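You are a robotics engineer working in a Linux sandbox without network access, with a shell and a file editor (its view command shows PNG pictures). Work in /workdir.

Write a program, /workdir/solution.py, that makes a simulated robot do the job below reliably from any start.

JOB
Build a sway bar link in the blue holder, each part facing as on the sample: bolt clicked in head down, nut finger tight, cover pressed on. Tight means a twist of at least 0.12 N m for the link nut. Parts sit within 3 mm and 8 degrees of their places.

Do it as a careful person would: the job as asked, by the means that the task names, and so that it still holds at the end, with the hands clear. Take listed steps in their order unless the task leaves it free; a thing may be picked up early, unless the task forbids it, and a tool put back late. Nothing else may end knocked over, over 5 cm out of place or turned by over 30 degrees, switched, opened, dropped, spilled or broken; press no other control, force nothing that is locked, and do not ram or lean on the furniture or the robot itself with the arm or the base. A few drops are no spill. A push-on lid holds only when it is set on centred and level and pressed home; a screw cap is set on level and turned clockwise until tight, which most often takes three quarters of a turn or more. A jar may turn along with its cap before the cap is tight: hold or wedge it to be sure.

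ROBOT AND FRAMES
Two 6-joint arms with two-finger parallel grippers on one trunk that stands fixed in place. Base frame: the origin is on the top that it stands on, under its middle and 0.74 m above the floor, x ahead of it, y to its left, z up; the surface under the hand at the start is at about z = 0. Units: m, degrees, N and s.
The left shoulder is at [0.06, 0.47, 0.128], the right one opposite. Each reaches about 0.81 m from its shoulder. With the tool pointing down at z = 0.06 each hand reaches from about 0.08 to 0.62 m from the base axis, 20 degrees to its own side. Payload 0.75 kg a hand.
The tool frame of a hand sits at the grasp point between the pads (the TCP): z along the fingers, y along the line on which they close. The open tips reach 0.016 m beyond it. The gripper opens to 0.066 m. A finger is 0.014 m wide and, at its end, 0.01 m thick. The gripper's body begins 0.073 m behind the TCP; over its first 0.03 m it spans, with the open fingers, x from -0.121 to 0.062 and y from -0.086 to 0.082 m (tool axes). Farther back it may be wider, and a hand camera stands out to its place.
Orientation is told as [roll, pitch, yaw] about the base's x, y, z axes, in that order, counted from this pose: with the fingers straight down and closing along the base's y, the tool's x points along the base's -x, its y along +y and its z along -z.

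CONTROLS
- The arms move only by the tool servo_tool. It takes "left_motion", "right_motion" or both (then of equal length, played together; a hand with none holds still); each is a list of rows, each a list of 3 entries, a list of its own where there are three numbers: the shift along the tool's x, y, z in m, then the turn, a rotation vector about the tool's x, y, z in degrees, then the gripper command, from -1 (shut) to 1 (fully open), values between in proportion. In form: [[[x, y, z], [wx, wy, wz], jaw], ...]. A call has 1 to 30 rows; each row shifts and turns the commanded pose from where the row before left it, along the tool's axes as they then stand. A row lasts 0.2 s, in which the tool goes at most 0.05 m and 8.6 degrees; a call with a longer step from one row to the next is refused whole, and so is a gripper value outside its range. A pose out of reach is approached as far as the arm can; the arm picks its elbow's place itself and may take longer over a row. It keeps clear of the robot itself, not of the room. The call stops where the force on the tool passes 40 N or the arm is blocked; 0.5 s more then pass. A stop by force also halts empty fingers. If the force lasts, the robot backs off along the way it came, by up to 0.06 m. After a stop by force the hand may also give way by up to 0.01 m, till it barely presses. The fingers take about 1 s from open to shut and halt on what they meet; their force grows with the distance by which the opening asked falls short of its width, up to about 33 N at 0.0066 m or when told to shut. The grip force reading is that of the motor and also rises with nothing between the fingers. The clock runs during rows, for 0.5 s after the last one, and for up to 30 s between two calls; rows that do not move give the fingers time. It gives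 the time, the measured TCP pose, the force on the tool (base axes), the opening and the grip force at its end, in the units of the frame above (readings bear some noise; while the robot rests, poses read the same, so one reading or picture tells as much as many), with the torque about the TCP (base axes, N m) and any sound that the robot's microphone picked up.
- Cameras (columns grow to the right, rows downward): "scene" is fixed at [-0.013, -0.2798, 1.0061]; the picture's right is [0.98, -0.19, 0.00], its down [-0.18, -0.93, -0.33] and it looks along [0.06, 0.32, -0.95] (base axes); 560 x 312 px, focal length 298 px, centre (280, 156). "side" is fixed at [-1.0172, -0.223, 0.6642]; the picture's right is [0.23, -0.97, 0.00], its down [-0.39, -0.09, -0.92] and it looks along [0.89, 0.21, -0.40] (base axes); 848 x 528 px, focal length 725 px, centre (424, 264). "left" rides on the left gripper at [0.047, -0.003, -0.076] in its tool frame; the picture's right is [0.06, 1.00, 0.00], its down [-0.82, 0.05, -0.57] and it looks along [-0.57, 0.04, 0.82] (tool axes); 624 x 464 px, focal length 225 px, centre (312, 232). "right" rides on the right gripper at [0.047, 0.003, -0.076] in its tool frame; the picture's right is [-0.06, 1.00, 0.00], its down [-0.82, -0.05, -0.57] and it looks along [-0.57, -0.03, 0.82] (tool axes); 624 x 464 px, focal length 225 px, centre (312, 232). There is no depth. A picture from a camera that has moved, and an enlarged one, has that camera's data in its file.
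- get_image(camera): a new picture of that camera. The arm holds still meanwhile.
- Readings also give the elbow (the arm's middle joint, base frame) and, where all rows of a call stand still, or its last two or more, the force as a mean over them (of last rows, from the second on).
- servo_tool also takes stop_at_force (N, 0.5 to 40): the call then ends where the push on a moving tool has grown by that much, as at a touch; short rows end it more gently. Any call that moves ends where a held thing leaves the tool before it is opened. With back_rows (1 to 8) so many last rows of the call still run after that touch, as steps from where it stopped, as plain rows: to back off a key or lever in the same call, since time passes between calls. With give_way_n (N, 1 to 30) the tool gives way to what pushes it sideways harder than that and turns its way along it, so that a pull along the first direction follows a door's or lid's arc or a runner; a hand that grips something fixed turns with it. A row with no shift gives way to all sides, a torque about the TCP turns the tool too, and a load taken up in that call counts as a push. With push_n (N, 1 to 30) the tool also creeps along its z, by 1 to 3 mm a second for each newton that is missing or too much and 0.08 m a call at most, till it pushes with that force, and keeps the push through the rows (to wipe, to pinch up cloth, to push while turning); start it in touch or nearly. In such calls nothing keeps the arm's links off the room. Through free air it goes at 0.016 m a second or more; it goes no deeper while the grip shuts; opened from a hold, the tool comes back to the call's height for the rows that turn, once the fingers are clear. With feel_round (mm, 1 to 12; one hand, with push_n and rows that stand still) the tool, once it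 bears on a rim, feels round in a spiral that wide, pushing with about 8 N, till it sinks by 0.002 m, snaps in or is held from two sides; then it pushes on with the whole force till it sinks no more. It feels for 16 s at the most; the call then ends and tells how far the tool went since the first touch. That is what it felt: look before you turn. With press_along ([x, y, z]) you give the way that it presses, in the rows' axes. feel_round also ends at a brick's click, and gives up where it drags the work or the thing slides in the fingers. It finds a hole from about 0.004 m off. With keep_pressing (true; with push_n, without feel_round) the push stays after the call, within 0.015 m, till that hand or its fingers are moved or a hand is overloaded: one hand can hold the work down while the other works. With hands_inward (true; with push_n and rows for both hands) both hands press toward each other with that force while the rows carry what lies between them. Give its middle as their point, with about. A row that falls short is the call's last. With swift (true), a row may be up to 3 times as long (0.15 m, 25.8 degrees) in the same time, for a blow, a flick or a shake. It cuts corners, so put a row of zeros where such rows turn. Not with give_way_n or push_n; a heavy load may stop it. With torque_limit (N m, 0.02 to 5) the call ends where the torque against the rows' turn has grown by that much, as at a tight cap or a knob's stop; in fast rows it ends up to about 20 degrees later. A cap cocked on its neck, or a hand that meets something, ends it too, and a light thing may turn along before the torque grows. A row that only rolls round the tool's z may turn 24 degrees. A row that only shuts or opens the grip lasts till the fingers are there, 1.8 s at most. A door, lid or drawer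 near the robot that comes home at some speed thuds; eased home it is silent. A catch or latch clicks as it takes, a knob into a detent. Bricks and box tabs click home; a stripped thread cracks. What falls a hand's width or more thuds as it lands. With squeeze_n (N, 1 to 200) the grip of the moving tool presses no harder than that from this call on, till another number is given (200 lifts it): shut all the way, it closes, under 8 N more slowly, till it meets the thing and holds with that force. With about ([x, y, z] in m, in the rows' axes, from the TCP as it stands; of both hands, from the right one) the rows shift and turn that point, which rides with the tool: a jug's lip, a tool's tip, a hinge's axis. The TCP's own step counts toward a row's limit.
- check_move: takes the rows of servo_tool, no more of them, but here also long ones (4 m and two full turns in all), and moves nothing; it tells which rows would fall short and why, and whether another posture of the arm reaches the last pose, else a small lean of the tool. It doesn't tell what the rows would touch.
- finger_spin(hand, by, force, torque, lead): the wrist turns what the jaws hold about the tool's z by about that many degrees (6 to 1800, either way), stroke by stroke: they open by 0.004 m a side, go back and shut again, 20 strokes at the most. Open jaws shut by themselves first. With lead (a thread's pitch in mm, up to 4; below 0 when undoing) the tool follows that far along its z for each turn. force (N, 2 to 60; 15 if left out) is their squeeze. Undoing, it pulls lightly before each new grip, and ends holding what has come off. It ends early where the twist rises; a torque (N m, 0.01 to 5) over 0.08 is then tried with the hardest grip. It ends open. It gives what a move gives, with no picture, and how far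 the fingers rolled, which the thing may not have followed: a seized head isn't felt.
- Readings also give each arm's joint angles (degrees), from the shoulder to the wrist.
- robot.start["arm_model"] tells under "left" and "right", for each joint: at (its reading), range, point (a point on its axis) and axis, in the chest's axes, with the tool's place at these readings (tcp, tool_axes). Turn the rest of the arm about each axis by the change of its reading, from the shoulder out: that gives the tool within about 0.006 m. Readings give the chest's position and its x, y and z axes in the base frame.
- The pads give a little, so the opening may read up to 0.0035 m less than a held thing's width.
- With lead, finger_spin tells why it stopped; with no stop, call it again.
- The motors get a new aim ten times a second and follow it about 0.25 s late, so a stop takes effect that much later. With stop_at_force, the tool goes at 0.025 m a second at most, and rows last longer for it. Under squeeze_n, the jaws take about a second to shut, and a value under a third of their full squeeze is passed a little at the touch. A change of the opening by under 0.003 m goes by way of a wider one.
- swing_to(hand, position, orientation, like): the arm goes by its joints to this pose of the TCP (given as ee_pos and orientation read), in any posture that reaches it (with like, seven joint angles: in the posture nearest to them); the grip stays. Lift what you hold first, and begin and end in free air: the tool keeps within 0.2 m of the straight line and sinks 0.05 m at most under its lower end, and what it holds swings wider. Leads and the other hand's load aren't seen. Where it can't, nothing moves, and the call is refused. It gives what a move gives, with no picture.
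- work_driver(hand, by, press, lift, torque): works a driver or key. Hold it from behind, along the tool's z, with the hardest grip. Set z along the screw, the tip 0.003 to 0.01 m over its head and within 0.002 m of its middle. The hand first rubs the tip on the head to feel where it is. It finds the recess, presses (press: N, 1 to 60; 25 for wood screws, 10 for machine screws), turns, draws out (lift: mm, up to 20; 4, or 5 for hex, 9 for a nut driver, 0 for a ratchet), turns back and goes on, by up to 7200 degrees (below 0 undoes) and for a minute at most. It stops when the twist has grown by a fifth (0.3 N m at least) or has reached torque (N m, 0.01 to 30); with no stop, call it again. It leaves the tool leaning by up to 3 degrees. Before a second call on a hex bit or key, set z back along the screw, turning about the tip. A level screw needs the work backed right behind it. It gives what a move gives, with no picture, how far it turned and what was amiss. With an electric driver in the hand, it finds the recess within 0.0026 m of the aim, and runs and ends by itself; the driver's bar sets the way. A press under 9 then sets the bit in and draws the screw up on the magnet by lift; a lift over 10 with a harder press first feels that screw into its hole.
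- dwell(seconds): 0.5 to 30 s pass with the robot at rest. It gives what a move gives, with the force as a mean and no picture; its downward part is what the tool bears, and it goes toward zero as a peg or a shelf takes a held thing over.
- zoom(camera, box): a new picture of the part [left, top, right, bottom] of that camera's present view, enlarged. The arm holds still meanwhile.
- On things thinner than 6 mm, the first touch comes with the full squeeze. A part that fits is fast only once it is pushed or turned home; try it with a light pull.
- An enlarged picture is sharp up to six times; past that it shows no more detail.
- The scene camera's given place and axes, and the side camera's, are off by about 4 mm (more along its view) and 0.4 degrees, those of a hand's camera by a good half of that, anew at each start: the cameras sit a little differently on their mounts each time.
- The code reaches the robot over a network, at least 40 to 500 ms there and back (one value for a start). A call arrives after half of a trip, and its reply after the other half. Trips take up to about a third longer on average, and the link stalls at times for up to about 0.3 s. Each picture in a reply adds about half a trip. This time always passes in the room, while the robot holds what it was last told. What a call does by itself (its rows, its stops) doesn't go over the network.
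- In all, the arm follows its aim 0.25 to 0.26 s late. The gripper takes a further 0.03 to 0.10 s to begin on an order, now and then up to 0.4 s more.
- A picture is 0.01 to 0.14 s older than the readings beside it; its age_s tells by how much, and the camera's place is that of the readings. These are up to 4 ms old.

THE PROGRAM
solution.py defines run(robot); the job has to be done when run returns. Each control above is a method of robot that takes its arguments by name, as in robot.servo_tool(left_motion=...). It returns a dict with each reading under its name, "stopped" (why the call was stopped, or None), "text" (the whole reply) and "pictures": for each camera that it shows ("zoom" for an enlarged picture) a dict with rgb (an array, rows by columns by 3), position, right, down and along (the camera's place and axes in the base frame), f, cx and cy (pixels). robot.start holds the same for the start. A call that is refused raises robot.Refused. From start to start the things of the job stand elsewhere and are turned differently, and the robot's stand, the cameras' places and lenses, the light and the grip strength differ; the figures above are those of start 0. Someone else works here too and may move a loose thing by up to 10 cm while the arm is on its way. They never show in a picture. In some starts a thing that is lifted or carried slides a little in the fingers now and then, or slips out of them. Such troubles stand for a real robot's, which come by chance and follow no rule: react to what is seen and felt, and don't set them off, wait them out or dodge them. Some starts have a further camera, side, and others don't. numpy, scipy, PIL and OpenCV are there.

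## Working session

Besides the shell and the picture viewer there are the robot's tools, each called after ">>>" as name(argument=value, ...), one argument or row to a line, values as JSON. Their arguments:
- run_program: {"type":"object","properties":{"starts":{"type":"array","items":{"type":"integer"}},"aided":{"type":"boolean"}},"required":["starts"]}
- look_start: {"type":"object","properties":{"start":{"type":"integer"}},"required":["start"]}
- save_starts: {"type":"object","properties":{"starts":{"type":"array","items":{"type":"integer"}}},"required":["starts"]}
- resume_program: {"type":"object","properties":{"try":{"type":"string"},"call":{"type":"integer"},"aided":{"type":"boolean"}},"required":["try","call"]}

Start 0 reads:
clock: 0.0
left_ee_pos: [0.2903, 0.0032, 0.2169]
left_orientation: [0.8, 0.3, -0.1]
left_force: [-0.9, 0.9, -1.1]
left_wrist_torque: [-0.06, -0.02, -0.03]
left_width: 0.0661
left_gripper_force: 0.1
left_joint angles: [63.8, 40.7, 0.0, 29.8, 0.0, 110.4, 63.6]
left_elbow: [0.1639, 0.2544, 0.3175]
right_ee_pos: [0.3057, -0.2866, 0.342]
right_orientation: [-0.3, 0.2, 0.0]
right_force: [-0.1, 0.4, -1.4]
right_wrist_torque: [0.03, 0.05, 0.04]
right_width: 0.0658
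right_gripper_force: 0.0
right_joint angles: [36.8, -5.8, 0.0, 74.5, -0.1, 111.8, 36.7]
right_elbow: [0.0817, -0.4535, 0.4355]
chest position: [-0.0002, -0.0001, 0.1279]
chest axes: [[1.0, -0.0002, 0.0], [0.0002, 1.0, 0.0], [0.0, 0.0, 1.0]]
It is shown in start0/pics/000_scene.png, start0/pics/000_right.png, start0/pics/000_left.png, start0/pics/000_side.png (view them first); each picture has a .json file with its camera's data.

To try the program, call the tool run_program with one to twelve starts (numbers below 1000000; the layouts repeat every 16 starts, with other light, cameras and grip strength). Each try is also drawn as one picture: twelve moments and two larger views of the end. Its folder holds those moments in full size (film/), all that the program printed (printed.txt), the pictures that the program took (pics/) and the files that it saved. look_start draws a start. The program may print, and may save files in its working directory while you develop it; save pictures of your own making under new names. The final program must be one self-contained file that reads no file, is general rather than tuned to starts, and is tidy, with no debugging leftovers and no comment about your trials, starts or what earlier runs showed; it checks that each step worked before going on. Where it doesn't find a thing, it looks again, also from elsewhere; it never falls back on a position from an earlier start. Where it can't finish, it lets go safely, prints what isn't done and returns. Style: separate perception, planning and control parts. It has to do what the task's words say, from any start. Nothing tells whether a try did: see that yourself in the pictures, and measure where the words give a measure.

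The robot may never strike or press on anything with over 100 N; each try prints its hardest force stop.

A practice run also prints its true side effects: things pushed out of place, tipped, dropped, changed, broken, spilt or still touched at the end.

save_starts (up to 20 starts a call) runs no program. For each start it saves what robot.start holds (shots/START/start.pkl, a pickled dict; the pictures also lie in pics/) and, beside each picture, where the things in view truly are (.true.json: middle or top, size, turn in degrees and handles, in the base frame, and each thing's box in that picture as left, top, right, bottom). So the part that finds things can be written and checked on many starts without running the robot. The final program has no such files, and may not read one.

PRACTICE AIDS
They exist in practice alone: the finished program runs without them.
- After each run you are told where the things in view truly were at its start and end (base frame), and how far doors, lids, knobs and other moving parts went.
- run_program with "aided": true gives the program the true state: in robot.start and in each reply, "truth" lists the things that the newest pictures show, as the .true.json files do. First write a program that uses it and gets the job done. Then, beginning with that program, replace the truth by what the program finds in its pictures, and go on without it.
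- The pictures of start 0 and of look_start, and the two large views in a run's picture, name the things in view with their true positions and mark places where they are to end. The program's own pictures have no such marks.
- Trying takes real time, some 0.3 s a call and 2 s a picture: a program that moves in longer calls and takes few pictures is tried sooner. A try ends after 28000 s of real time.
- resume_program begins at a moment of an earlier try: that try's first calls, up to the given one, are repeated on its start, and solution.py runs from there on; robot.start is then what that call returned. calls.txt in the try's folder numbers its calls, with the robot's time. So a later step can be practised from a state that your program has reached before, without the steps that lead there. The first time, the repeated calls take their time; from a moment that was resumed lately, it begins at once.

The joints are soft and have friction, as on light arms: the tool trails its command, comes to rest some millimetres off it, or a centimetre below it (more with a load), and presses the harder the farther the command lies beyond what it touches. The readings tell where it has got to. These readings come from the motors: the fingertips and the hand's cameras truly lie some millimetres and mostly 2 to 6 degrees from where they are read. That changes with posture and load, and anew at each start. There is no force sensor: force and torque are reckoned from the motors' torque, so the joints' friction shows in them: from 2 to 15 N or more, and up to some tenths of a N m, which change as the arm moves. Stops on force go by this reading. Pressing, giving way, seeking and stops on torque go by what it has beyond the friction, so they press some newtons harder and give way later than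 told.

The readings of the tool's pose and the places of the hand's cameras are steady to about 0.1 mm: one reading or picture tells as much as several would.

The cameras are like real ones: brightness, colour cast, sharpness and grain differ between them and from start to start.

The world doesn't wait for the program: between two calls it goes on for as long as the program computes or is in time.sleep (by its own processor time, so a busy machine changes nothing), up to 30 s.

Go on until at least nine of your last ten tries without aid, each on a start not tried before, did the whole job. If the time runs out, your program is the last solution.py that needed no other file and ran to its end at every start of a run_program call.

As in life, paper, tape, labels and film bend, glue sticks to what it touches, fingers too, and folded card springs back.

```bash
cd /workdir; ls -laR . | head -60; nproc; free -g; python3 -c "import numpy, scipy, cv2, PIL; print(numpy.__version__, scipy.__version__, cv2.__version__, PIL.__version__)"; python3 --version; pip list 2>/dev/null
```

```text
.:
total 16
drwxr-xr-x  4 agent agent 4096 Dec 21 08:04 .
drwxr-xr-x 22 root  root  4096 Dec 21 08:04 ..
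drwxr-xr-x  2 agent agent 4096 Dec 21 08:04 pics
drwxr-xr-x  3 agent agent 4096 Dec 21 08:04 start0

./pics:
total 8
drwxr-xr-x 2 agent agent 4096 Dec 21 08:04 .
drwxr-xr-x 4 agent agent 4096 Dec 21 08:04 ..

./start0:
total 12
drwxr-xr-x 3 agent agent 4096 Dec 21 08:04 .
drwxr-xr-x 4 agent agent 4096 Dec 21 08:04 ..
drwxr-xr-x 2 agent agent 4096 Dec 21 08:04 pics

./start0/pics:
total 1448
drwxr-xr-x 2 agent agent   4096 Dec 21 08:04 .
drwxr-xr-x 3 agent agent   4096 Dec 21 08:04 ..
-rw-r--r-- 1 agent agent    197 Jan  1  1970 000_left.json
-rw-r--r-- 1 agent agent 311645 Jan  1  1970 000_left.png
-rw-r--r-- 1 agent agent    200 Jan  1  1970 000_right.json
-rw-r--r-- 1 agent agent 318216 Jan  1  1970 000_right.png
-rw-r--r-- 1 agent agent    199 Jan  1  1970 000_scene.json
-rw-r--r-- 1 agent agent 275778 Jan  1  1970 000_scene.png
-rw-r--r-- 1 agent agent    199 Jan  1  1970 000_side.json
-rw-r--r-- 1 agent agent 544316 Jan  1  1970 000_side.png
2
               total        used        free      shared  buff/cache   available
Mem:               3           0           3           0           0           3
Swap:              0           0           0
2.3.5 1.16.1 4.12.0 12.3.0
Python 3.13.15
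```

View /workdir/start0/pics/000_scene.png

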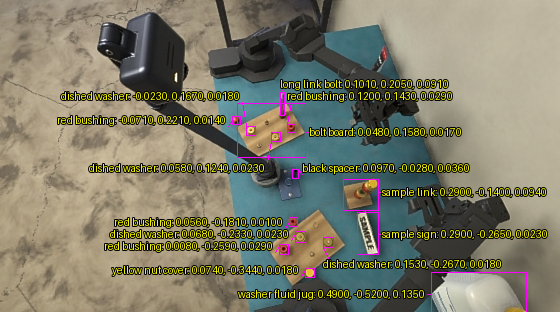

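View /workdir/start0/pics/000_right.png

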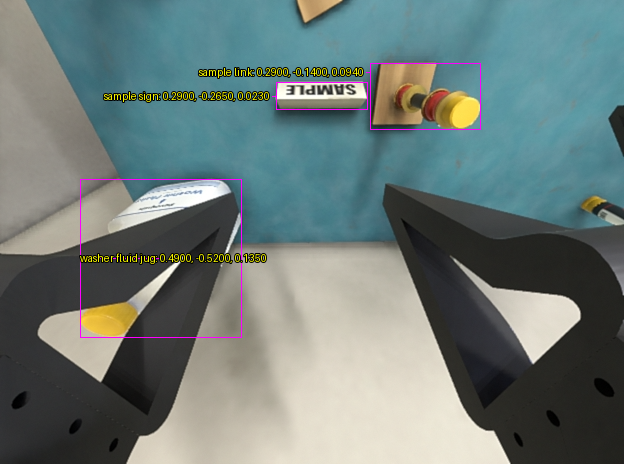

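View /workdir/start0/pics/000_left.png

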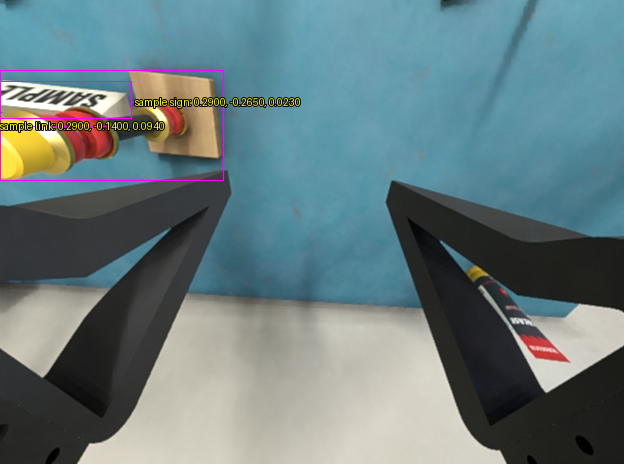

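View /workdir/start0/pics/000_side.png

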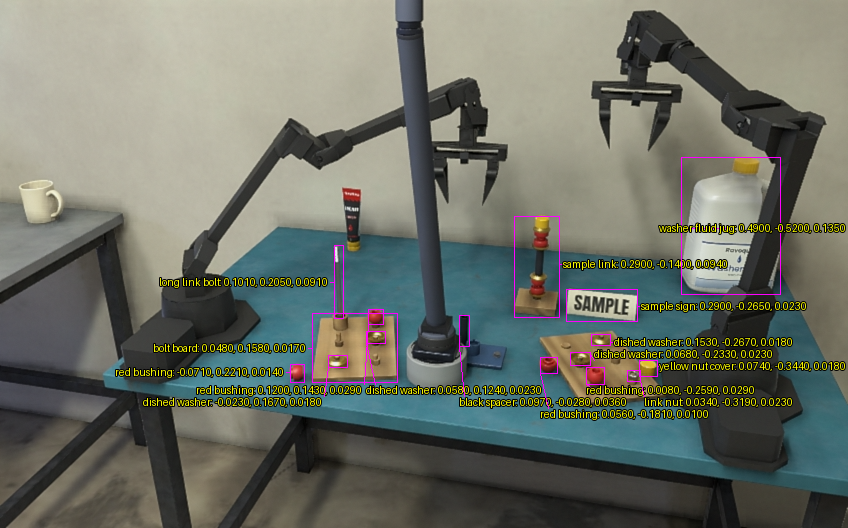

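>>> save_starts(
  starts=[0,1,2,3,4,5,6,7,8,9,10,11,12,13,14,15],
)

```text
shots/0: start.pkl, pics/000_scene.true.json, pics/000_right.true.json, pics/000_left.true.json, pics/000_side.true.json
shots/1: start.pkl, pics/000_scene.true.json, pics/000_right.true.json, pics/000_left.true.json, pics/000_side.true.json
shots/2: start.pkl, pics/000_scene.true.json, pics/000_right.true.json, pics/000_left.true.json, pics/000_side.true.json
shots/3: start.pkl, pics/000_scene.true.json, pics/000_right.true.json, pics/000_left.true.json, pics/000_side.true.json
shots/4: start.pkl, pics/000_scene.true.json, pics/000_right.true.json, pics/000_left.true.json, pics/000_side.true.json
shots/5: start.pkl, pics/000_scene.true.json, pics/000_right.true.json, pics/000_left.true.json, pics/000_side.true.json
shots/6: start.pkl, pics/000_scene.true.json, pics/000_right.true.json, pics/000_left.true.json, pics/000_side.true.json
shots/7: start.pkl, pics/000_scene.true.json, pics/000_right.true.json, pics/000_left.true.json, pics/000_side.true.json
shots/8: start.pkl, pics/000_scene.true.json, pics/000_right.true.json, pics/000_left.true.json, pics/000_side.true.json
shots/9: start.pkl, pics/000_scene.true.json, pics/000_right.true.json, pics/000_left.true.json, pics/000_side.true.json
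shots/10: start.pkl, pics/000_scene.true.json, pics/000_right.true.json, pics/000_left.true.json, pics/000_side.true.json
shots/11: start.pkl, pics/000_scene.true.json, pics/000_right.true.json, pics/000_left.true.json, pics/000_side.true.json
shots/12: start.pkl, pics/000_scene.true.json, pics/000_right.true.json, pics/000_left.true.json, pics/000_side.true.json
shots/13: start.pkl, pics/000_scene.true.json, pics/000_right.true.json, pics/000_left.true.json, pics/000_side.true.json
shots/14: start.pkl, pics/000_scene.true.json, pics/000_right.true.json, pics/000_left.true.json, pics/000_side.true.json
shots/15: start.pkl, pics/000_scene.true.json, pics/000_right.true.json, pics/000_left.true.json, pics/000_side.true.json
```

```bash
cd /workdir; cat start0/pics/*.json; ls -R shots | head -40
```

```text
{"position": [0.2437, -0.0009, 0.2929], "right": [-0.0565, 0.9983, 0.0157], "down": [0.8212, 0.0375, 0.5695], "along": [0.568, 0.0451, -0.8218], "f": 224.7, "cx": 312.0, "cy": 232.0, "age_s": 0.02}{"position": [0.2585, -0.282, 0.4177], "right": [0.0613, 0.9981, -0.0052], "down": [0.8199, -0.0473, 0.5706], "along": [0.5693, -0.0392, -0.8212], "f": 224.7, "cx": 312.0, "cy": 232.0, "age_s": 0.037}{"position": [-0.013, -0.2798, 1.0061], "right": [0.9809, -0.1947, 0.0], "down": [-0.1841, -0.9273, -0.3259], "along": [0.0635, 0.3197, -0.9454], "f": 298.4, "cx": 280.0, "cy": 156.0, "age_s": 0.027}{"position": [-1.0172, -0.223, 0.6642], "right": [0.2347, -0.9721, 0.0], "down": [-0.3905, -0.0943, -0.9158], "along": [0.8902, 0.2149, -0.4017], "f": 725.3, "cx": 424.0, "cy": 264.0, "age_s": 0.039}shots:
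0
1
10
11
12
13
14
15
2
3
4
5
6
7
8
9

shots/0:
pics
start.pkl

shots/0/pics:
000_left.json
000_left.png
000_left.true.json
000_right.json
000_right.png
000_right.true.json
000_scene.json
000_scene.png
000_scene.true.json
000_side.json
000_side.png
000_side.true.json

shots/1:
pics
start.pkl
```

```bash
cd /workdir; cat shots/0/pics/000_scene.true.json; echo; cat shots/0/pics/000_side.true.json; echo; python3 -c "
import pickle
d=pickle.load(open('shots/0/start.pkl','rb'))
for k,v in d.items():
    if k=='pictures':
        for c,p in v.items(): print(c,{kk:(vv.shape if hasattr(vv,'shape') else vv) for kk,vv in p.items()})
    else: print(k,repr(v))
"
```

```text
{"time_s": 0.0, "things": [{"name": "dished washer", "centre": [0.058, 0.124, 0.023], "size": [0.032, 0.032, 0.007], "yaw": -73.0, "tilt": 0, "foot_top_z": [0.019, 0.026], "box": [271, 132, 280, 141]}, {"name": "red bushing", "centre": [-0.071, 0.221, 0.014], "size": [0.027, 0.027, 0.02], "yaw": -158.0, "tilt": 90, "foot_top_z": [0.0, 0.027], "box": [232, 116, 240, 124]}, {"name": "red bushing", "centre": [0.008, -0.259, 0.029], "size": [0.027, 0.027, 0.02], "yaw": -66.0, "tilt": 180, "foot_top_z": [0.019, 0.04], "box": [279, 244, 288, 254]}, {"name": "dished washer", "centre": [0.153, -0.267, 0.018], "size": [0.032, 0.032, 0.007], "yaw": -66.0, "tilt": 180, "foot_top_z": [0.014, 0.021], "box": [323, 237, 333, 247]}, {"name": "black spacer", "centre": [0.097, -0.028, 0.036], "size": [0.015, 0.015, 0.055], "yaw": 175.0, "tilt": 0, "foot_top_z": [0.008, 0.063], "box": [292, 169, 298, 178]}, {"name": "dished washer", "centre": [0.068, -0.233, 0.023], "size": [0.032, 0.032, 0.007], "yaw": -66.0, "tilt": 0, "foot_top_z": [0.019, 0.026], "box": [295, 231, 305, 242]}, {"name": "red bushing", "centre": [0.056, -0.181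, 0.01], "size": [0.027, 0.027, 0.02], "yaw": 121.0, "tilt": 0, "foot_top_z": [0.0, 0.021], "box": [289, 217, 297, 226]}, {"name": "red bushing", "centre": [0.12, 0.143, 0.029], "size": [0.027, 0.027, 0.02], "yaw": -73.0, "tilt": 180, "foot_top_z": [0.019, 0.04], "box": [287, 124, 295, 132]}, {"name": "dished washer", "centre": [-0.023, 0.167, 0.018], "size": [0.032, 0.032, 0.007], "yaw": -73.0, "tilt": 180, "foot_top_z": [0.014, 0.021], "box": [246, 126, 255, 135]}, {"name": "long link bolt", "centre": [0.101, 0.205, 0.091], "size": [0.016, 0.018, 0.164], "yaw": -73.0, "tilt": 0, "foot_top_z": [0.009, 0.173], "box": [280, 92, 284, 115]}, {"name": "link nut", "centre": [0.034, -0.319, 0.023], "size": [0.017, 0.02, 0.008], "yaw": -66.0, "tilt": 0, "foot_top_z": [0.019, 0.027]}, {"name": "yellow nut cover", "centre": [0.074, -0.344, 0.018], "size": [0.025, 0.025, 0.017], "yaw": -62.0, "tilt": 0, "foot_top_z": [0.009, 0.026], "box": [305, 268, 314, 277]}, {"name": "sample link", "centre": [0.29, -0.14, 0.094], "size": [0.08, 0.08, 0.188], "yaw": -90.0, "tilt": 0, "foot_top_z": [0.0, 0.188], "box": [343, 179, 378, 210]}, {"name": "sample sign", "centre": [0.29, -0.265, 0.023], "size": [0.13, 0.036, 0.045], "yaw": -90.0, "tilt": 0, "foot_top_z": [0.0, 0.045], "box": [357, 212, 378, 254]}, {"name": "bolt board", "centre": [0.048, 0.158, 0.017], "size": [0.14, 0.21, 0.034], "yaw": -73.0, "tilt": 0, "foot_top_z": [0.0, 0.034], "box": [237, 103, 305, 157]}, {"name": "washer fluid jug", "centre": [0.49, -0.52, 0.135], "size": [0.17, 0.118, 0.27], "yaw": -82.0, "tilt": 0, "foot_top_z": [0.0, 0.27], "handles": [[0.5, -0.589, 0.171]], "box": [431, 272, 526, 312]}]}
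{"time_s": 0.0, "things": [{"name": "dished washer", "centre": [0.058, 0.124, 0.023], "size": [0.032, 0.032, 0.007], "yaw": -73.0, "tilt": 0, "foot_top_z": [0.019, 0.026], "box": [366, 331, 385, 343]}, {"name": "red bushing", "centre": [-0.071, 0.221, 0.014], "size": [0.027, 0.027, 0.02], "yaw": -158.0, "tilt": 90, "foot_top_z": [0.0, 0.027], "box": [290, 364, 304, 382]}, {"name": "red bushing", "centre": [0.008, -0.259, 0.029], "size": [0.027, 0.027, 0.02], "yaw": -66.0, "tilt": 180, "foot_top_z": [0.019, 0.04], "box": [586, 367, 604, 384]}, {"name": "dished washer", "centre": [0.153, -0.267, 0.018], "size": [0.032, 0.032, 0.007], "yaw": -66.0, "tilt": 180, "foot_top_z": [0.014, 0.021], "box": [591, 334, 610, 345]}, {"name": "black spacer", "centre": [0.097, -0.028, 0.036], "size": [0.015, 0.015, 0.055], "yaw": 175.0, "tilt": 0, "foot_top_z": [0.008, 0.063], "box": [459, 315, 469, 346]}, {"name": "dished washer", "centre": [0.068, -0.233, 0.023], "size": [0.032, 0.032, 0.007], "yaw": -66.0, "tilt": 0, "foot_top_z": [0.019, 0.026], "box": [570, 352, 590, 365]}, {"name": "red bushing", "centre": [0.056, -0.181, 0.01], "size": [0.027, 0.027, 0.02], "yaw": 121.0, "tilt": 0, "foot_top_z": [0.0, 0.021], "box": [540, 357, 557, 373]}, {"name": "red bushing", "centre": [0.12, 0.143, 0.029], "size": [0.027, 0.027, 0.02], "yaw": -73.0, "tilt": 180, "foot_top_z": [0.019, 0.04], "box": [368, 309, 383, 324]}, {"name": "dished washer", "centre": [-0.023, 0.167, 0.018], "size": [0.032, 0.032, 0.007], "yaw": -73.0, "tilt": 180, "foot_top_z": [0.014, 0.021], "box": [328, 355, 347, 367]}, {"name": "long link bolt", "centre": [0.101, 0.205, 0.091], "size": [0.016, 0.018, 0.164], "yaw": -73.0, "tilt": 0, "foot_top_z": [0.009, 0.173], "box": [334, 245, 343, 318]}, {"name": "link nut", "centre":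 [0.034, -0.319, 0.023], "size": [0.017, 0.02, 0.008], "yaw": -66.0, "tilt": 0, "foot_top_z": [0.019, 0.027], "box": [627, 370, 640, 381]}, {"name": "yellow nut cover", "centre": [0.074, -0.344, 0.018], "size": [0.025, 0.025, 0.017], "yaw": -62.0, "tilt": 0, "foot_top_z": [0.009, 0.026], "box": [639, 360, 657, 376]}, {"name": "sample link", "centre": [0.29, -0.14, 0.094], "size": [0.08, 0.08, 0.188], "yaw": -90.0, "tilt": 0, "foot_top_z": [0.0, 0.188], "box": [514, 216, 559, 317]}, {"name": "sample sign", "centre": [0.29, -0.265, 0.023], "size": [0.13, 0.036, 0.045], "yaw": -90.0, "tilt": 0, "foot_top_z": [0.0, 0.045], "box": [566, 289, 637, 321]}, {"name": "bolt board", "centre": [0.048, 0.158, 0.017], "size": [0.14, 0.21, 0.034], "yaw": -73.0, "tilt": 0, "foot_top_z": [0.0, 0.034], "box": [312, 313, 397, 382]}, {"name": "washer fluid jug", "centre": [0.49, -0.52, 0.135], "size": [0.17, 0.118, 0.27], "yaw": -82.0, "tilt": 0, "foot_top_z": [0.0, 0.27], "handles": [[0.5, -0.589, 0.171]], "box": [681, 157, 780, 294]}]}
stopped None
text 'clock: 0.0\nleft_ee_pos: [0.2903, 0.0032, 0.2169]\nleft_orientation: [0.8, 0.3, -0.1]\nleft_force: [-0.9, 0.9, -1.1]\nleft_wrist_torque: [-0.06, -0.02, -0.03]\nleft_width: 0.0661\nleft_gripper_force: 0.1\nleft_joint angles: [63.8, 40.7, 0.0, 29.8, 0.0, 110.4, 63.6]\nleft_elbow: [0.1639, 0.2544, 0.3175]\nright_ee_pos: [0.3057, -0.2866, 0.342]\nright_orientation: [-0.3, 0.2, 0.0]\nright_force: [-0.1, 0.4, -1.4]\nright_wrist_torque: [0.03, 0.05, 0.04]\nright_width: 0.0658\nright_gripper_force: 0.0\nright_joint angles: [36.8, -5.8, 0.0, 74.5, -0.1, 111.8, 36.7]\nright_elbow: [0.0817, -0.4535, 0.4355]\nchest position: [-0.0002, -0.0001, 0.1279]\nchest axes: [[1.0, -0.0002, 0.0], [0.0002, 1.0, 0.0], [0.0, 0.0, 1.0]]'
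clock 0.0
left_ee_pos [0.2903, 0.0032, 0.2169]
left_orientation [0.8, 0.3, -0.1]
left_force [-0.9, 0.9, -1.1]
left_wrist_torque [-0.06, -0.02, -0.03]
left_width 0.0661
left_gripper_force 0.1
left_joint angles [63.8, 40.7, 0.0, 29.8, 0.0, 110.4, 63.6]
left_elbow [0.1639, 0.2544, 0.3175]
right_ee_pos [0.3057, -0.2866, 0.342]
right_orientation [-0.3, 0.2, 0.0]
right_force [-0.1, 0.4, -1.4]
right_wrist_torque [0.03, 0.05, 0.04]
right_width 0.0658
right_gripper_force 0.0
right_joint angles [36.8, -5.8, 0.0, 74.5, -0.1, 111.8, 36.7]
right_elbow [0.0817, -0.4535, 0.4355]
chest position [-0.0002, -0.0001, 0.1279]
chest axes [[1.0, -0.0002, 0.0], [0.0002, 1.0, 0.0], [0.0, 0.0, 1.0]]
scene {'position': (3,), 'right': (3,), 'down': (3,), 'along': (3,), 'f': 298.4, 'cx': 280.0, 'cy': 156.0, 'age_s': 0.027, 'rgb': (312, 560, 3)}
right {'position': (3,), 'right': (3,), 'down': (3,), 'along': (3,), 'f': 224.7, 'cx': 312.0, 'cy': 232.0, 'age_s': 0.037, 'rgb': (464, 624, 3)}
left {'position': (3,), 'right': (3,), 'down': (3,), 'along': (3,), 'f': 224.7, 'cx': 312.0, 'cy': 232.0, 'age_s': 0.02, 'rgb': (464, 624, 3)}
side {'position': (3,), 'right': (3,), 'down': (3,), 'along': (3,), 'f': 725.3, 'cx': 424.0, 'cy': 264.0, 'age_s': 0.039, 'rgb': (528, 848, 3)}
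arm_model {'left': {'at': [63.75, 40.72, 0.0, 29.78, -0.04, 110.41, 63.64], 'range': [[-175.0, 175.0], [-104.0, 70.0], [0.0, 0.0], [2.0, 178.0], [-175.0, 175.0], [-105.0, 126.0], [-175.0, 175.0]], 'point': [[0.06, 0.47, -0.048], [0.06, 0.47, 0.0], [0.06, 0.47, 0.0], [0.1665, 0.254, 0.1886], [0.2499, 0.0849, 0.2553], [0.2916, 0.0004, 0.2887], [0.2909, 0.0019, 0.184]], 'axis': [[0.0, 0.0, -1.0], [0.8969, 0.4422, 0.0], [0.0, 0.0, 0.0], [0.8969, 0.4422, 0.0], [-0.4169, 0.8454, -0.3339], [0.8968, 0.4424, 0.0006], [0.0064, -0.0144, 0.9999]], 'slides': [False, False, False, False, False, False, False], 'tcp': [0.2904, 0.0032, 0.089], 'tool_axes': [[-1.0, 0.0009, 0.0056], [0.001, 0.9999, 0.0144], [-0.0056, 0.0144, -0.9999]]}, 'right': {'at': [36.84, -5.84, 0.0, 74.47, -0.1, 111.78, 36.7], 'range': [[-175.0, 175.0], [-104.0, 70.0], [0.0, 0.0], [2.0, 178.0], [-175.0, 175.0], [-105.0, 126.0], [-175.0, 175.0]], 'point': [[0.06, -0.47, -0.048], [0.06, -0.47, 0.0], [0.06, -0.47, 0.0], [0.083, -0.4528, 0.3045], [0.232, -0.3411, 0.3774], [0.3066, -0.2853, 0.4139], [0.3061, -0.2859, 0.3091]], 'axis': [[0.0, 0.0, 1.0], [-0.5996, 0.8003, 0.0], [0.0, 0.0, 0.0], [-0.5996, 0.8003, 0.0], [0.7453, 0.5584, 0.3644], [-0.5991, 0.8007, -0.0017], [-0.0047, -0.0057, -1.0]], 'slides': [False, False, False, False, False, False, False], 'tcp': [0.3057, -0.2864, 0.2141], 'tool_axes': [[-1.0, -0.001, 0.0039], [-0.001, 1.0, -0.0057], [-0.0039, -0.0057, -1.0]]}}
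```

```bash
cd /workdir; mkdir -p tmp; cat > tmp/ov.py <<'E'
import pickle, json, glob, numpy as np, cv2
for s in range(16):
    d=pickle.load(open(f'shots/{s}/start.pkl','rb'))
    T={}
    for f in glob.glob(f'shots/{s}/pics/*.true.json'):
        for t in json.load(open(f))['things']:
            T[(t['name'],tuple(t['centre']))]=t
    print('== start',s, list(d['pictures'].keys()), d['left_ee_pos'], d['right_ee_pos'], d['chest position'], d['arm_model']['left']['point'][1], d['pictures']['scene']['position'], d['pictures']['scene']['f'],d['pictures']['left']['f'])
    for k in sorted(T):
        t=T[k]; print('   ',t['name'],t['centre'],t['size'],t['yaw'],t['tilt'],t['foot_top_z'])
E
python3 tmp/ov.py | head -150
```

```text
== start 0 ['scene', 'right', 'left', 'side'] [0.2903, 0.0032, 0.2169] [0.3057, -0.2866, 0.342] [-0.0002, -0.0001, 0.1279] [0.06, 0.47, 0.0] [-0.013  -0.2798  1.0061] 298.4 224.7
    black spacer [0.097, -0.028, 0.036] [0.015, 0.015, 0.055] 175.0 0 [0.008, 0.063]
    bolt board [0.048, 0.158, 0.017] [0.14, 0.21, 0.034] -73.0 0 [0.0, 0.034]
    dished washer [-0.023, 0.167, 0.018] [0.032, 0.032, 0.007] -73.0 180 [0.014, 0.021]
    dished washer [0.058, 0.124, 0.023] [0.032, 0.032, 0.007] -73.0 0 [0.019, 0.026]
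    dished washer [0.068, -0.233, 0.023] [0.032, 0.032, 0.007] -66.0 0 [0.019, 0.026]
    dished washer [0.153, -0.267, 0.018] [0.032, 0.032, 0.007] -66.0 180 [0.014, 0.021]
    link nut [0.034, -0.319, 0.023] [0.017, 0.02, 0.008] -66.0 0 [0.019, 0.027]
    long link bolt [0.101, 0.205, 0.091] [0.016, 0.018, 0.164] -73.0 0 [0.009, 0.173]
    red bushing [-0.071, 0.221, 0.014] [0.027, 0.027, 0.02] -158.0 90 [0.0, 0.027]
    red bushing [0.008, -0.259, 0.029] [0.027, 0.027, 0.02] -66.0 180 [0.019, 0.04]
    red bushing [0.056, -0.181, 0.01] [0.027, 0.027, 0.02] 121.0 0 [0.0, 0.021]
    red bushing [0.12, 0.143, 0.029] [0.027, 0.027, 0.02] -73.0 180 [0.019, 0.04]
    sample link [0.29, -0.14, 0.094] [0.08, 0.08, 0.188] -90.0 0 [0.0, 0.188]
    sample sign [0.29, -0.265, 0.023] [0.13, 0.036, 0.045] -90.0 0 [0.0, 0.045]
    washer fluid jug [0.49, -0.52, 0.135] [0.17, 0.118, 0.27] -82.0 0 [0.0, 0.27]
    yellow nut cover [0.074, -0.344, 0.018] [0.025, 0.025, 0.017] -62.0 0 [0.009, 0.026]
== start 1 ['scene', 'right', 'left', 'side'] [0.2742, 0.2251, 0.3196] [0.3445, -0.0819, 0.2174] [0.0, 0.0, 0.128] [0.06, 0.47, 0.0] [-0.1254  0.005   1.0141] 374.7 224.7
    black spacer [0.151, -0.088, 0.028] [0.015, 0.015, 0.055] 28.0 0 [0.0, 0.055]
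    bolt board [0.181, -0.21, 0.017] [0.14, 0.21, 0.034] 97.0 0 [0.0, 0.034]
    dished washer [0.018, 0.223, 0.018] [0.032, 0.032, 0.007] 92.0 180 [0.014, 0.021]
    dished washer [0.086, 0.161, 0.023] [0.032, 0.032, 0.007] 92.0 0 [0.019, 0.026]
    dished washer [0.177, -0.175, 0.023] [0.032, 0.032, 0.007] 97.0 0 [0.019, 0.026]
    dished washer [0.249, -0.231, 0.018] [0.032, 0.032, 0.007] 97.0 180 [0.014, 0.021]
    link nut [0.148, 0.229, 0.023] [0.017, 0.02, 0.008] 92.0 0 [0.019, 0.027]
    long link bolt [0.121, -0.248, 0.091] [0.016, 0.018, 0.164] 97.0 0 [0.009, 0.173]
    nut board [0.084, 0.196, 0.013] [0.14, 0.21, 0.026] 92.0 0 [0.0, 0.026]
    red bushing [-0.013, -0.219, 0.01] [0.027, 0.027, 0.02] -97.0 0 [0.0, 0.021]
    red bushing [0.008, 0.307, 0.01] [0.027, 0.027, 0.02] 73.0 0 [0.0, 0.021]
    red bushing [0.112, -0.183, 0.029] [0.027, 0.027, 0.02] 97.0 180 [0.019, 0.04]
    red bushing [0.151, 0.164, 0.029] [0.027, 0.027, 0.02] 92.0 180 [0.019, 0.04]
    yellow nut cover [0.222, 0.051, 0.009] [0.025, 0.025, 0.017] 139.0 0 [0.0, 0.017]
== start 2 ['scene', 'right', 'left', 'side'] [0.3297, 0.2581, 0.2201] [0.3511, -0.0448, 0.2176] [-0.0, 0.0001, 0.1281] [0.06, 0.47, 0.0] [-0.1049  0.1219  1.0004] 428.6 224.7
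    black spacer [0.201, 0.361, 0.028] [0.015, 0.015, 0.055] -152.0 0 [0.0, 0.055]
    bolt board [0.221, 0.234, 0.017] [0.14, 0.21, 0.034] -91.0 0 [0.0, 0.034]
    dished washer [0.09, -0.158, 0.023] [0.032, 0.032, 0.007] -89.0 0 [0.019, 0.026]
    dished washer [0.156, 0.266, 0.018] [0.032, 0.032, 0.007] -91.0 180 [0.014, 0.021]
    dished washer [0.157, -0.222, 0.018] [0.032, 0.032, 0.007] -89.0 180 [0.014, 0.021]
    dished washer [0.22, 0.199, 0.023] [0.032, 0.032, 0.007] -91.0 0 [0.019, 0.026]
    grease tube [0.54, 0.41, 0.075] [0.048, 0.031, 0.15] -96.0 0 [0.0, 0.15]
    link nut [0.027, -0.225, 0.023] [0.017, 0.02, 0.008] -89.0 0 [0.019, 0.027]
    long link bolt [0.286, 0.263, 0.091] [0.016, 0.018, 0.164] -91.0 0 [0.009, 0.173]
    red bushing [0.025, -0.16, 0.029] [0.027, 0.027, 0.02] -89.0 180 [0.019, 0.04]
    red bushing [0.158, 0.321, 0.013] [0.027, 0.027, 0.02] -36.0 67 [-0.008, 0.035]
    red bushing [0.252, 0.042, 0.01] [0.027, 0.027, 0.02] 127.0 0 [0.0, 0.021]
    red bushing [0.285, 0.198, 0.029] [0.027, 0.027, 0.02] -91.0 180 [0.019, 0.04]
    sample link [0.34, -0.04, 0.094] [0.08, 0.08, 0.188] -90.0 0 [0.0, 0.188]
    sample sign [0.34, -0.165, 0.023] [0.13, 0.036, 0.045] -90.0 0 [0.0, 0.045]
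    yellow nut cover [0.149, 0.029, 0.017] [0.025, 0.025, 0.017] -130.0 0 [0.008, 0.025]
== start 3 ['scene', 'right', 'left', 'side'] [0.3074, 0.1766, 0.2904] [0.3417, -0.0916, 0.2184] [-0.0001, -0.0001, 0.1281] [0.06, 0.47, 0.0] [-0.1482  0.1764  0.9601] 377.2 224.7
    black spacer [-0.003, -0.195, 0.028] [0.015, 0.015, 0.055] -174.0 0 [0.0, 0.055]
    bolt board [0.19, -0.185, 0.017] [0.14, 0.21, 0.034] 77.0 0 [0.0, 0.034]
    dished washer [0.115, 0.242, 0.018] [0.032, 0.032, 0.007] 97.0 180 [0.014, 0.021]
    dished washer [0.187, 0.185, 0.023] [0.032, 0.032, 0.007] 97.0 0 [0.019, 0.026]
    dished washer [0.198, -0.151, 0.023] [0.032, 0.032, 0.007] 77.0 0 [0.019, 0.026]
    dished washer [0.247, -0.228, 0.018] [0.032, 0.032, 0.007] 77.0 180 [0.014, 0.021]
    link nut [0.244, 0.257, 0.023] [0.017, 0.02, 0.008] 97.0 0 [0.019, 0.027]
    long link bolt [0.12, -0.2, 0.091] [0.016, 0.018, 0.164] 77.0 0 [0.009, 0.173]
    nut board [0.183, 0.22, 0.013] [0.14, 0.21, 0.026] 97.0 0 [0.0, 0.026]
    red bushing [0.134, -0.137, 0.029] [0.027, 0.027, 0.02] 77.0 180 [0.019, 0.04]
    red bushing [0.153, -0.316, 0.01] [0.027, 0.027, 0.02] -149.0 0 [0.0, 0.021]
    red bushing [0.251, 0.193, 0.029] [0.027, 0.027, 0.02] 97.0 180 [0.019, 0.04]
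    red bushing [0.297, 0.276, 0.01] [0.027, 0.027, 0.02] 24.0 0 [0.0, 0.021]
    yellow nut cover [0.031, 0.301, 0.009] [0.025, 0.025, 0.017] -62.0 0 [0.0, 0.017]
== start 4 ['scene', 'right', 'left', 'side'] [0.3274, 0.1361, 0.2192] [0.3311, -0.126, 0.2506] [0.0, 0.0001, 0.1281] [0.06, 0.47, 0.0] [-0.1259 -0.0361  1.0392] 389.3 224.7
    black spacer [0.272, -0.338, 0.028] [0.015, 0.015, 0.055] -66.0 0 [0.0, 0.055]
    bolt board [0.174, -0.242, 0.017] [0.14, 0.21, 0.034] 80.0 0 [0.0, 0.034]
    dished washer [0.019, 0.19, 0.018] [0.032, 0.032, 0.007] 95.0 180 [0.014, 0.021]
    dished washer [0.089, 0.13, 0.023] [0.032, 0.032, 0.007] 95.0 0 [0.019, 0.026]
    dished washer [0.18, -0.207, 0.023] [0.032, 0.032, 0.007] 80.0 0 [0.019, 0.026]
    dished washer [0.233, -0.283, 0.018] [0.032, 0.032, 0.007] 80.0 180 [0.014, 0.021]
    link nut [0.148, 0.2, 0.023] [0.017, 0.02, 0.008] 95.0 0 [0.019, 0.027]
    long link bolt [0.105, -0.26, 0.091] [0.016, 0.018, 0.164] 80.0 0 [0.009, 0.173]
    nut board [0.086, 0.165, 0.013] [0.14, 0.21, 0.026] 95.0 0 [0.0, 0.026]
    red bushing [-0.032, -0.18, 0.01] [0.027, 0.027, 0.02] 134.0 0 [0.0, 0.021]
    red bushing [0.098, 0.289, 0.01] [0.027, 0.027, 0.02] -42.0 180 [0.0, 0.021]
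    red bushing [0.116, -0.196, 0.029] [0.027, 0.027, 0.02] 80.0 180 [0.019, 0.04]
    red bushing [0.154, 0.136, 0.029] [0.027, 0.027, 0.02] 95.0 180 [0.019, 0.04]
    yellow nut cover [0.104, -0.034, 0.017] [0.025, 0.025, 0.017] 93.0 0 [0.008, 0.025]
== start 5 ['scene', 'right', 'left', 'side'] [0.29, 0.0042, 0.2169] [0.3633, -0.3795, 0.3106] [0.0, 0.0002, 0.1281] [0.06, 0.47, 0.0] [ 0.1816 -0.3871  0.9835] 308.6 224.7
    black spacer [0.2, -0.063, 0.008] [0.015, 0.015, 0.055] 179.0 90 [0.0, 0.015]
    bolt board [0.166, 0.143, 0.017] [0.14, 0.21, 0.034] -105.0 0 [0.0, 0.034]
    dished washer [0.111, 0.189, 0.018] [0.032, 0.032, 0.007] -105.0 180 [0.014, 0.021]
    dished washer [0.135, -0.264, 0.023] [0.032, 0.032, 0.007] -126.0 0 [0.019, 0.026]
    dished washer [0.149, -0.355, 0.018] [0.032, 0.032, 0.007] -126.0 180 [0.014, 0.021]
    dished washer [0.157, 0.109, 0.023] [0.032, 0.032, 0.007] -105.0 0 [0.019, 0.026]
    link nut [0.044, -0.278, 0.023] [0.017, 0.02, 0.008] -126.0 0 [0.019, 0.027]
    long link bolt [0.237, 0.154, 0.091] [0.016, 0.018, 0.164] -105.0 0 [0.009, 0.173]
    red bushing [0.082, -0.226, 0.029] [0.027, 0.027, 0.02] -126.0 180 [0.019, 0.04]
    red bushing [0.14, 0.189, 0.023] [0.027, 0.027, 0.02] -177.0 28 [0.007, 0.038]
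    red bushing [0.211, -0.313, 0.019] [0.027, 0.027, 0.02] -92.0 0 [0.009, 0.03]
    red bushing [0.219, 0.092, 0.029] [0.027, 0.027, 0.02] -105.0 180 [0.019, 0.04]
    sample link [0.34, -0.14, 0.094] [0.08, 0.08, 0.188] -90.0 0 [0.0, 0.188]
    sample sign [0.34, -0.265, 0.023] [0.13, 0.036, 0.045] -90.0 0 [0.0, 0.045]
    washer fluid jug [0.54, -0.52, 0.135] [0.17, 0.118, 0.27] -82.0 0 [0.0, 0.27]
    yellow nut cover [0.246, -0.066, 0.009] [0.025, 0.025, 0.017] 59.0 0 [0.0, 0.017]
== start 6 ['scene', 'right', 'left', 'side'] [0.3195, 0.2708, 0.2961] [0.29, -0.0023, 0.2171] [0.0001, -0.0001, 0.128] [0.06, 0.47, 0.0] [-0.0206  0.3266  1.0023] 388.3 224.7
    black spacer [0.133, 0.02, 0.036] [0.015, 0.015, 0.055] -49.0 0 [0.008, 0.063]
    bolt board [0.142, 0.285, 0.017] [0.14, 0.21, 0.034] -72.0 0 [0.0, 0.034]
    dished washer [0.071, 0.294, 0.018] [0.032, 0.032, 0.007] -72.0 180 [0.014, 0.021]
    dished washer [0.152, 0.252, 0.023] [0.032, 0.032, 0.007] -72.0 0 [0.019, 0.026]
    dished washer [0.164, -0.08, 0.023] [0.032, 0.032, 0.007] -95.0 0 [0.019, 0.026]
    dished washer [0.223, -0.151, 0.018] [0.032, 0.032, 0.007] -95.0 180 [0.014, 0.021]
    link nut [0.094, -0.139, 0.023] [0.017, 0.02, 0.008] -95.0 0 [0.019, 0.027]
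    long link bolt [0.194, 0.333, 0.091] [0.016, 0.018, 0.164] -72.0 0 [0.009, 0.173]
    nut board [0.161, -0.115, 0.013] [0.14, 0.21, 0.026] -95.0 0 [0.0, 0.026]
    red bushing [0.039, -0.249, 0.01] [0.027, 0.027, 0.02] -164.0 0 [0.0, 0.021]
    red bushing [0.092, 0.324, 0.019] [0.027, 0.027, 0.02] 157.0 0 [0.009, 0.03]
    red bushing [0.1, -0.074, 0.029] [0.027, 0.027, 0.02] -95.0 180 [0.019, 0.04]
    red bushing [0.214, 0.271, 0.029] [0.027, 0.027, 0.02] -72.0 180 [0.019, 0.04]
    sample link [0.34, -0.04, 0.094] [0.08, 0.08, 0.188] -90.0 0 [0.0, 0.188]
    sample sign [0.34, -0.165, 0.023] [0.13, 0.036, 0.045] -90.0 0 [0.0, 0.045]
    yellow nut cover [-0.022, -0.108, 0.009] [0.025, 0.025, 0.017] -88.0 0 [0.0, 0.017]
== start 7 ['scene', 'right', 'left', 'side'] [0.3521, 0.0418, 0.2166] [0.3454, -0.2368, 0.2529] [0.0002, -0.0001, 0.128] [0.06, 0.47, 0.0] [0.0749 0.0302 1.0077] 342.8 224.7
    black spacer [0.215, -0.086, 0.028] [0.015, 0.015, 0.055] 139.0 0 [0.0, 0.055]
    bolt board [0.18, 0.161, 0.017] [0.14, 0.21, 0.034] -70.0 0 [0.0, 0.034]
    dished washer [0.108, -0.265, 0.023] [0.032, 0.032, 0.007] -108.0 0 [0.019, 0.026]
    dished washer [0.108, 0.167, 0.018] [0.032, 0.032, 0.007] -70.0 180 [0.014, 0.021]
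    dished washer [0.15, -0.346, 0.018] [0.032, 0.032, 0.007] -108.0 180 [0.014, 0.021]
    dished washer [0.192, 0.128, 0.023] [0.032, 0.032, 0.007] -70.0 0 [0.019, 0.026]
    grease tube [0.49, 0.31, 0.075] [0.048, 0.031, 0.15] -96.0 0 [0.0, 0.15]
    link nut [0.026, -0.307, 0.023] [0.017, 0.02, 0.008] -108.0 0 [0.019, 0.027]
    long link bolt [0.231, 0.211, 0.091] [0.016, 0.018, 0.164] -70.0 0 [0.009, 0.173]
    red bushing [0.046, -0.245, 0.029] [0.027, 0.027, 0.02] -108.0 180 [0.019, 0.04]
    red bushing [0.087, 0.22, 0.013] [0.027, 0.027, 0.02] -145.0 67 [-0.008, 0.035]
    red bushing [0.091, -0.087, 0.018] [0.027, 0.027, 0.02] 58.0 0 [0.008, 0.029]
    red bushing [0.253, 0.15, 0.029] [0.027, 0.027, 0.02] -70.0 180 [0.019, 0.04]
    sample link [0.29, -0.14, 0.094] [0.08, 0.08, 0.188] -90.0 0 [0.0, 0.188]
    sample sign [0.29, -0.265, 0.023] [0.13, 0.036, 0.045] -90.0 0 [0.0, 0.045]
    yellow nut cover [0.115, -0.155, 0.009] [0.025, 0.025, 0.017] 145.0 0 [0.0, 0.017]
== start 8 ['scene', 'right', 'left', 'side'] [0.2738, 0.317, 0.3116] [0.396, -0.4695, 0.2052] [-0.0001, 0.0001, 0.1279] [0.06, 0.47, 0.0] [ 0.2322 -0.1033  1.1159] 408.7 224.7
    black spacer [0.282, 0.077, 0.028] [0.015, 0.015, 0.055] 33.0 0 [0.0, 0.055]
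    bolt board [0.051, 0.243, 0.017] [0.14, 0.21, 0.034] -96.0 0 [0.0, 0.034]
    dished washer [-0.011, 0.28, 0.018] [0.032, 0.032, 0.007] -96.0 180 [0.014, 0.021]
    dished washer [0.047, 0.209, 0.023] [0.032, 0.032, 0.007] -96.0 0 [0.019, 0.026]
    dished washer [0.111, -0.147, 0.023] [0.032, 0.032, 0.007] -81.0 0 [0.019, 0.026]
    dished washer [0.185, -0.201, 0.018] [0.032, 0.032, 0.007] -81.0 180 [0.014, 0.021]
    grease tube [0.54, 0.41, 0.075] [0.048, 0.031, 0.15] -96.0 0 [0.0, 0.15]
    link nut [0.057, -0.221, 0.023] [0.017, 0.02, 0.008] -81.0 0 [0.019, 0.027]
    long link bolt [0.119, 0.266, 0.091] [0.016, 0.018, 0.164] -96.0 0 [0.009, 0.173]
    red bushing [0.047, -0.157, 0.029] [0.027, 0.027, 0.02] -81.0 180 [0.019, 0.04]
    red bushing [0.112, 0.202, 0.029] [0.027, 0.027, 0.02] -96.0 180 [0.019, 0.04]
    red bushing [0.159, 0.124, 0.01] [0.027, 0.027, 0.02] 114.0 0 [0.0, 0.021]
    red bushing [0.216, -0.016, 0.01] [0.027, 0.027, 0.02] 173.0 0 [0.0, 0.021]
    sample sign [0.34, -0.165, 0.023] [0.13, 0.036, 0.045] -90.0 0 [0.0, 0.045]
    washer fluid jug [0.54, -0.42, 0.135] [0.17, 0.118, 0.27] -82.0 0 [0.0, 0.27]
    yellow nut cover [0.289, -0.134, 0.009] [0.025, 0.025, 0.017] 140.0 0 [0.0, 0.017]
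== start 9 ['scene', 'right', 'left', 'side'] [0.3747, 0.1873, 0.2187] [0.3319, -0.1245, 0.2195] [-0.0, -0.0001, 0.128] [0.06, 0.47, 0.0] [-0.1446 -0.1829  0.9477] 331.8 224.7
    black spacer [0.219, -0.094, 0.028] [0.015, 0.015, 0.055] -145.0 0 [0.0, 0.055]
    bolt board [0.108, 0.175, 0.017] [0.14, 0.21, 0.034] -60.0 0 [0.0, 0.034]
```

```bash
cd /workdir; cat > tmp/mont.py <<'E'
import pickle, numpy as np, cv2
ims=[]
for s in range(16):
    d=pickle.load(open(f'shots/{s}/start.pkl','rb'))
    im=d['pictures']['scene']['rgb'][:,:,::-1].copy()
    cv2.putText(im,str(s),(5,25),0,0.9,(0,255,255),2)
    ims.append(im)
for k in range(2):
    g=np.vstack([np.hstack(ims[k*8+i*2:k*8+i*2+2]) for i in range(4)])
    cv2.imwrite(f'tmp/scenes{k}.png',g)
E
python3 tmp/mont.py
```

```text
(no output)
```

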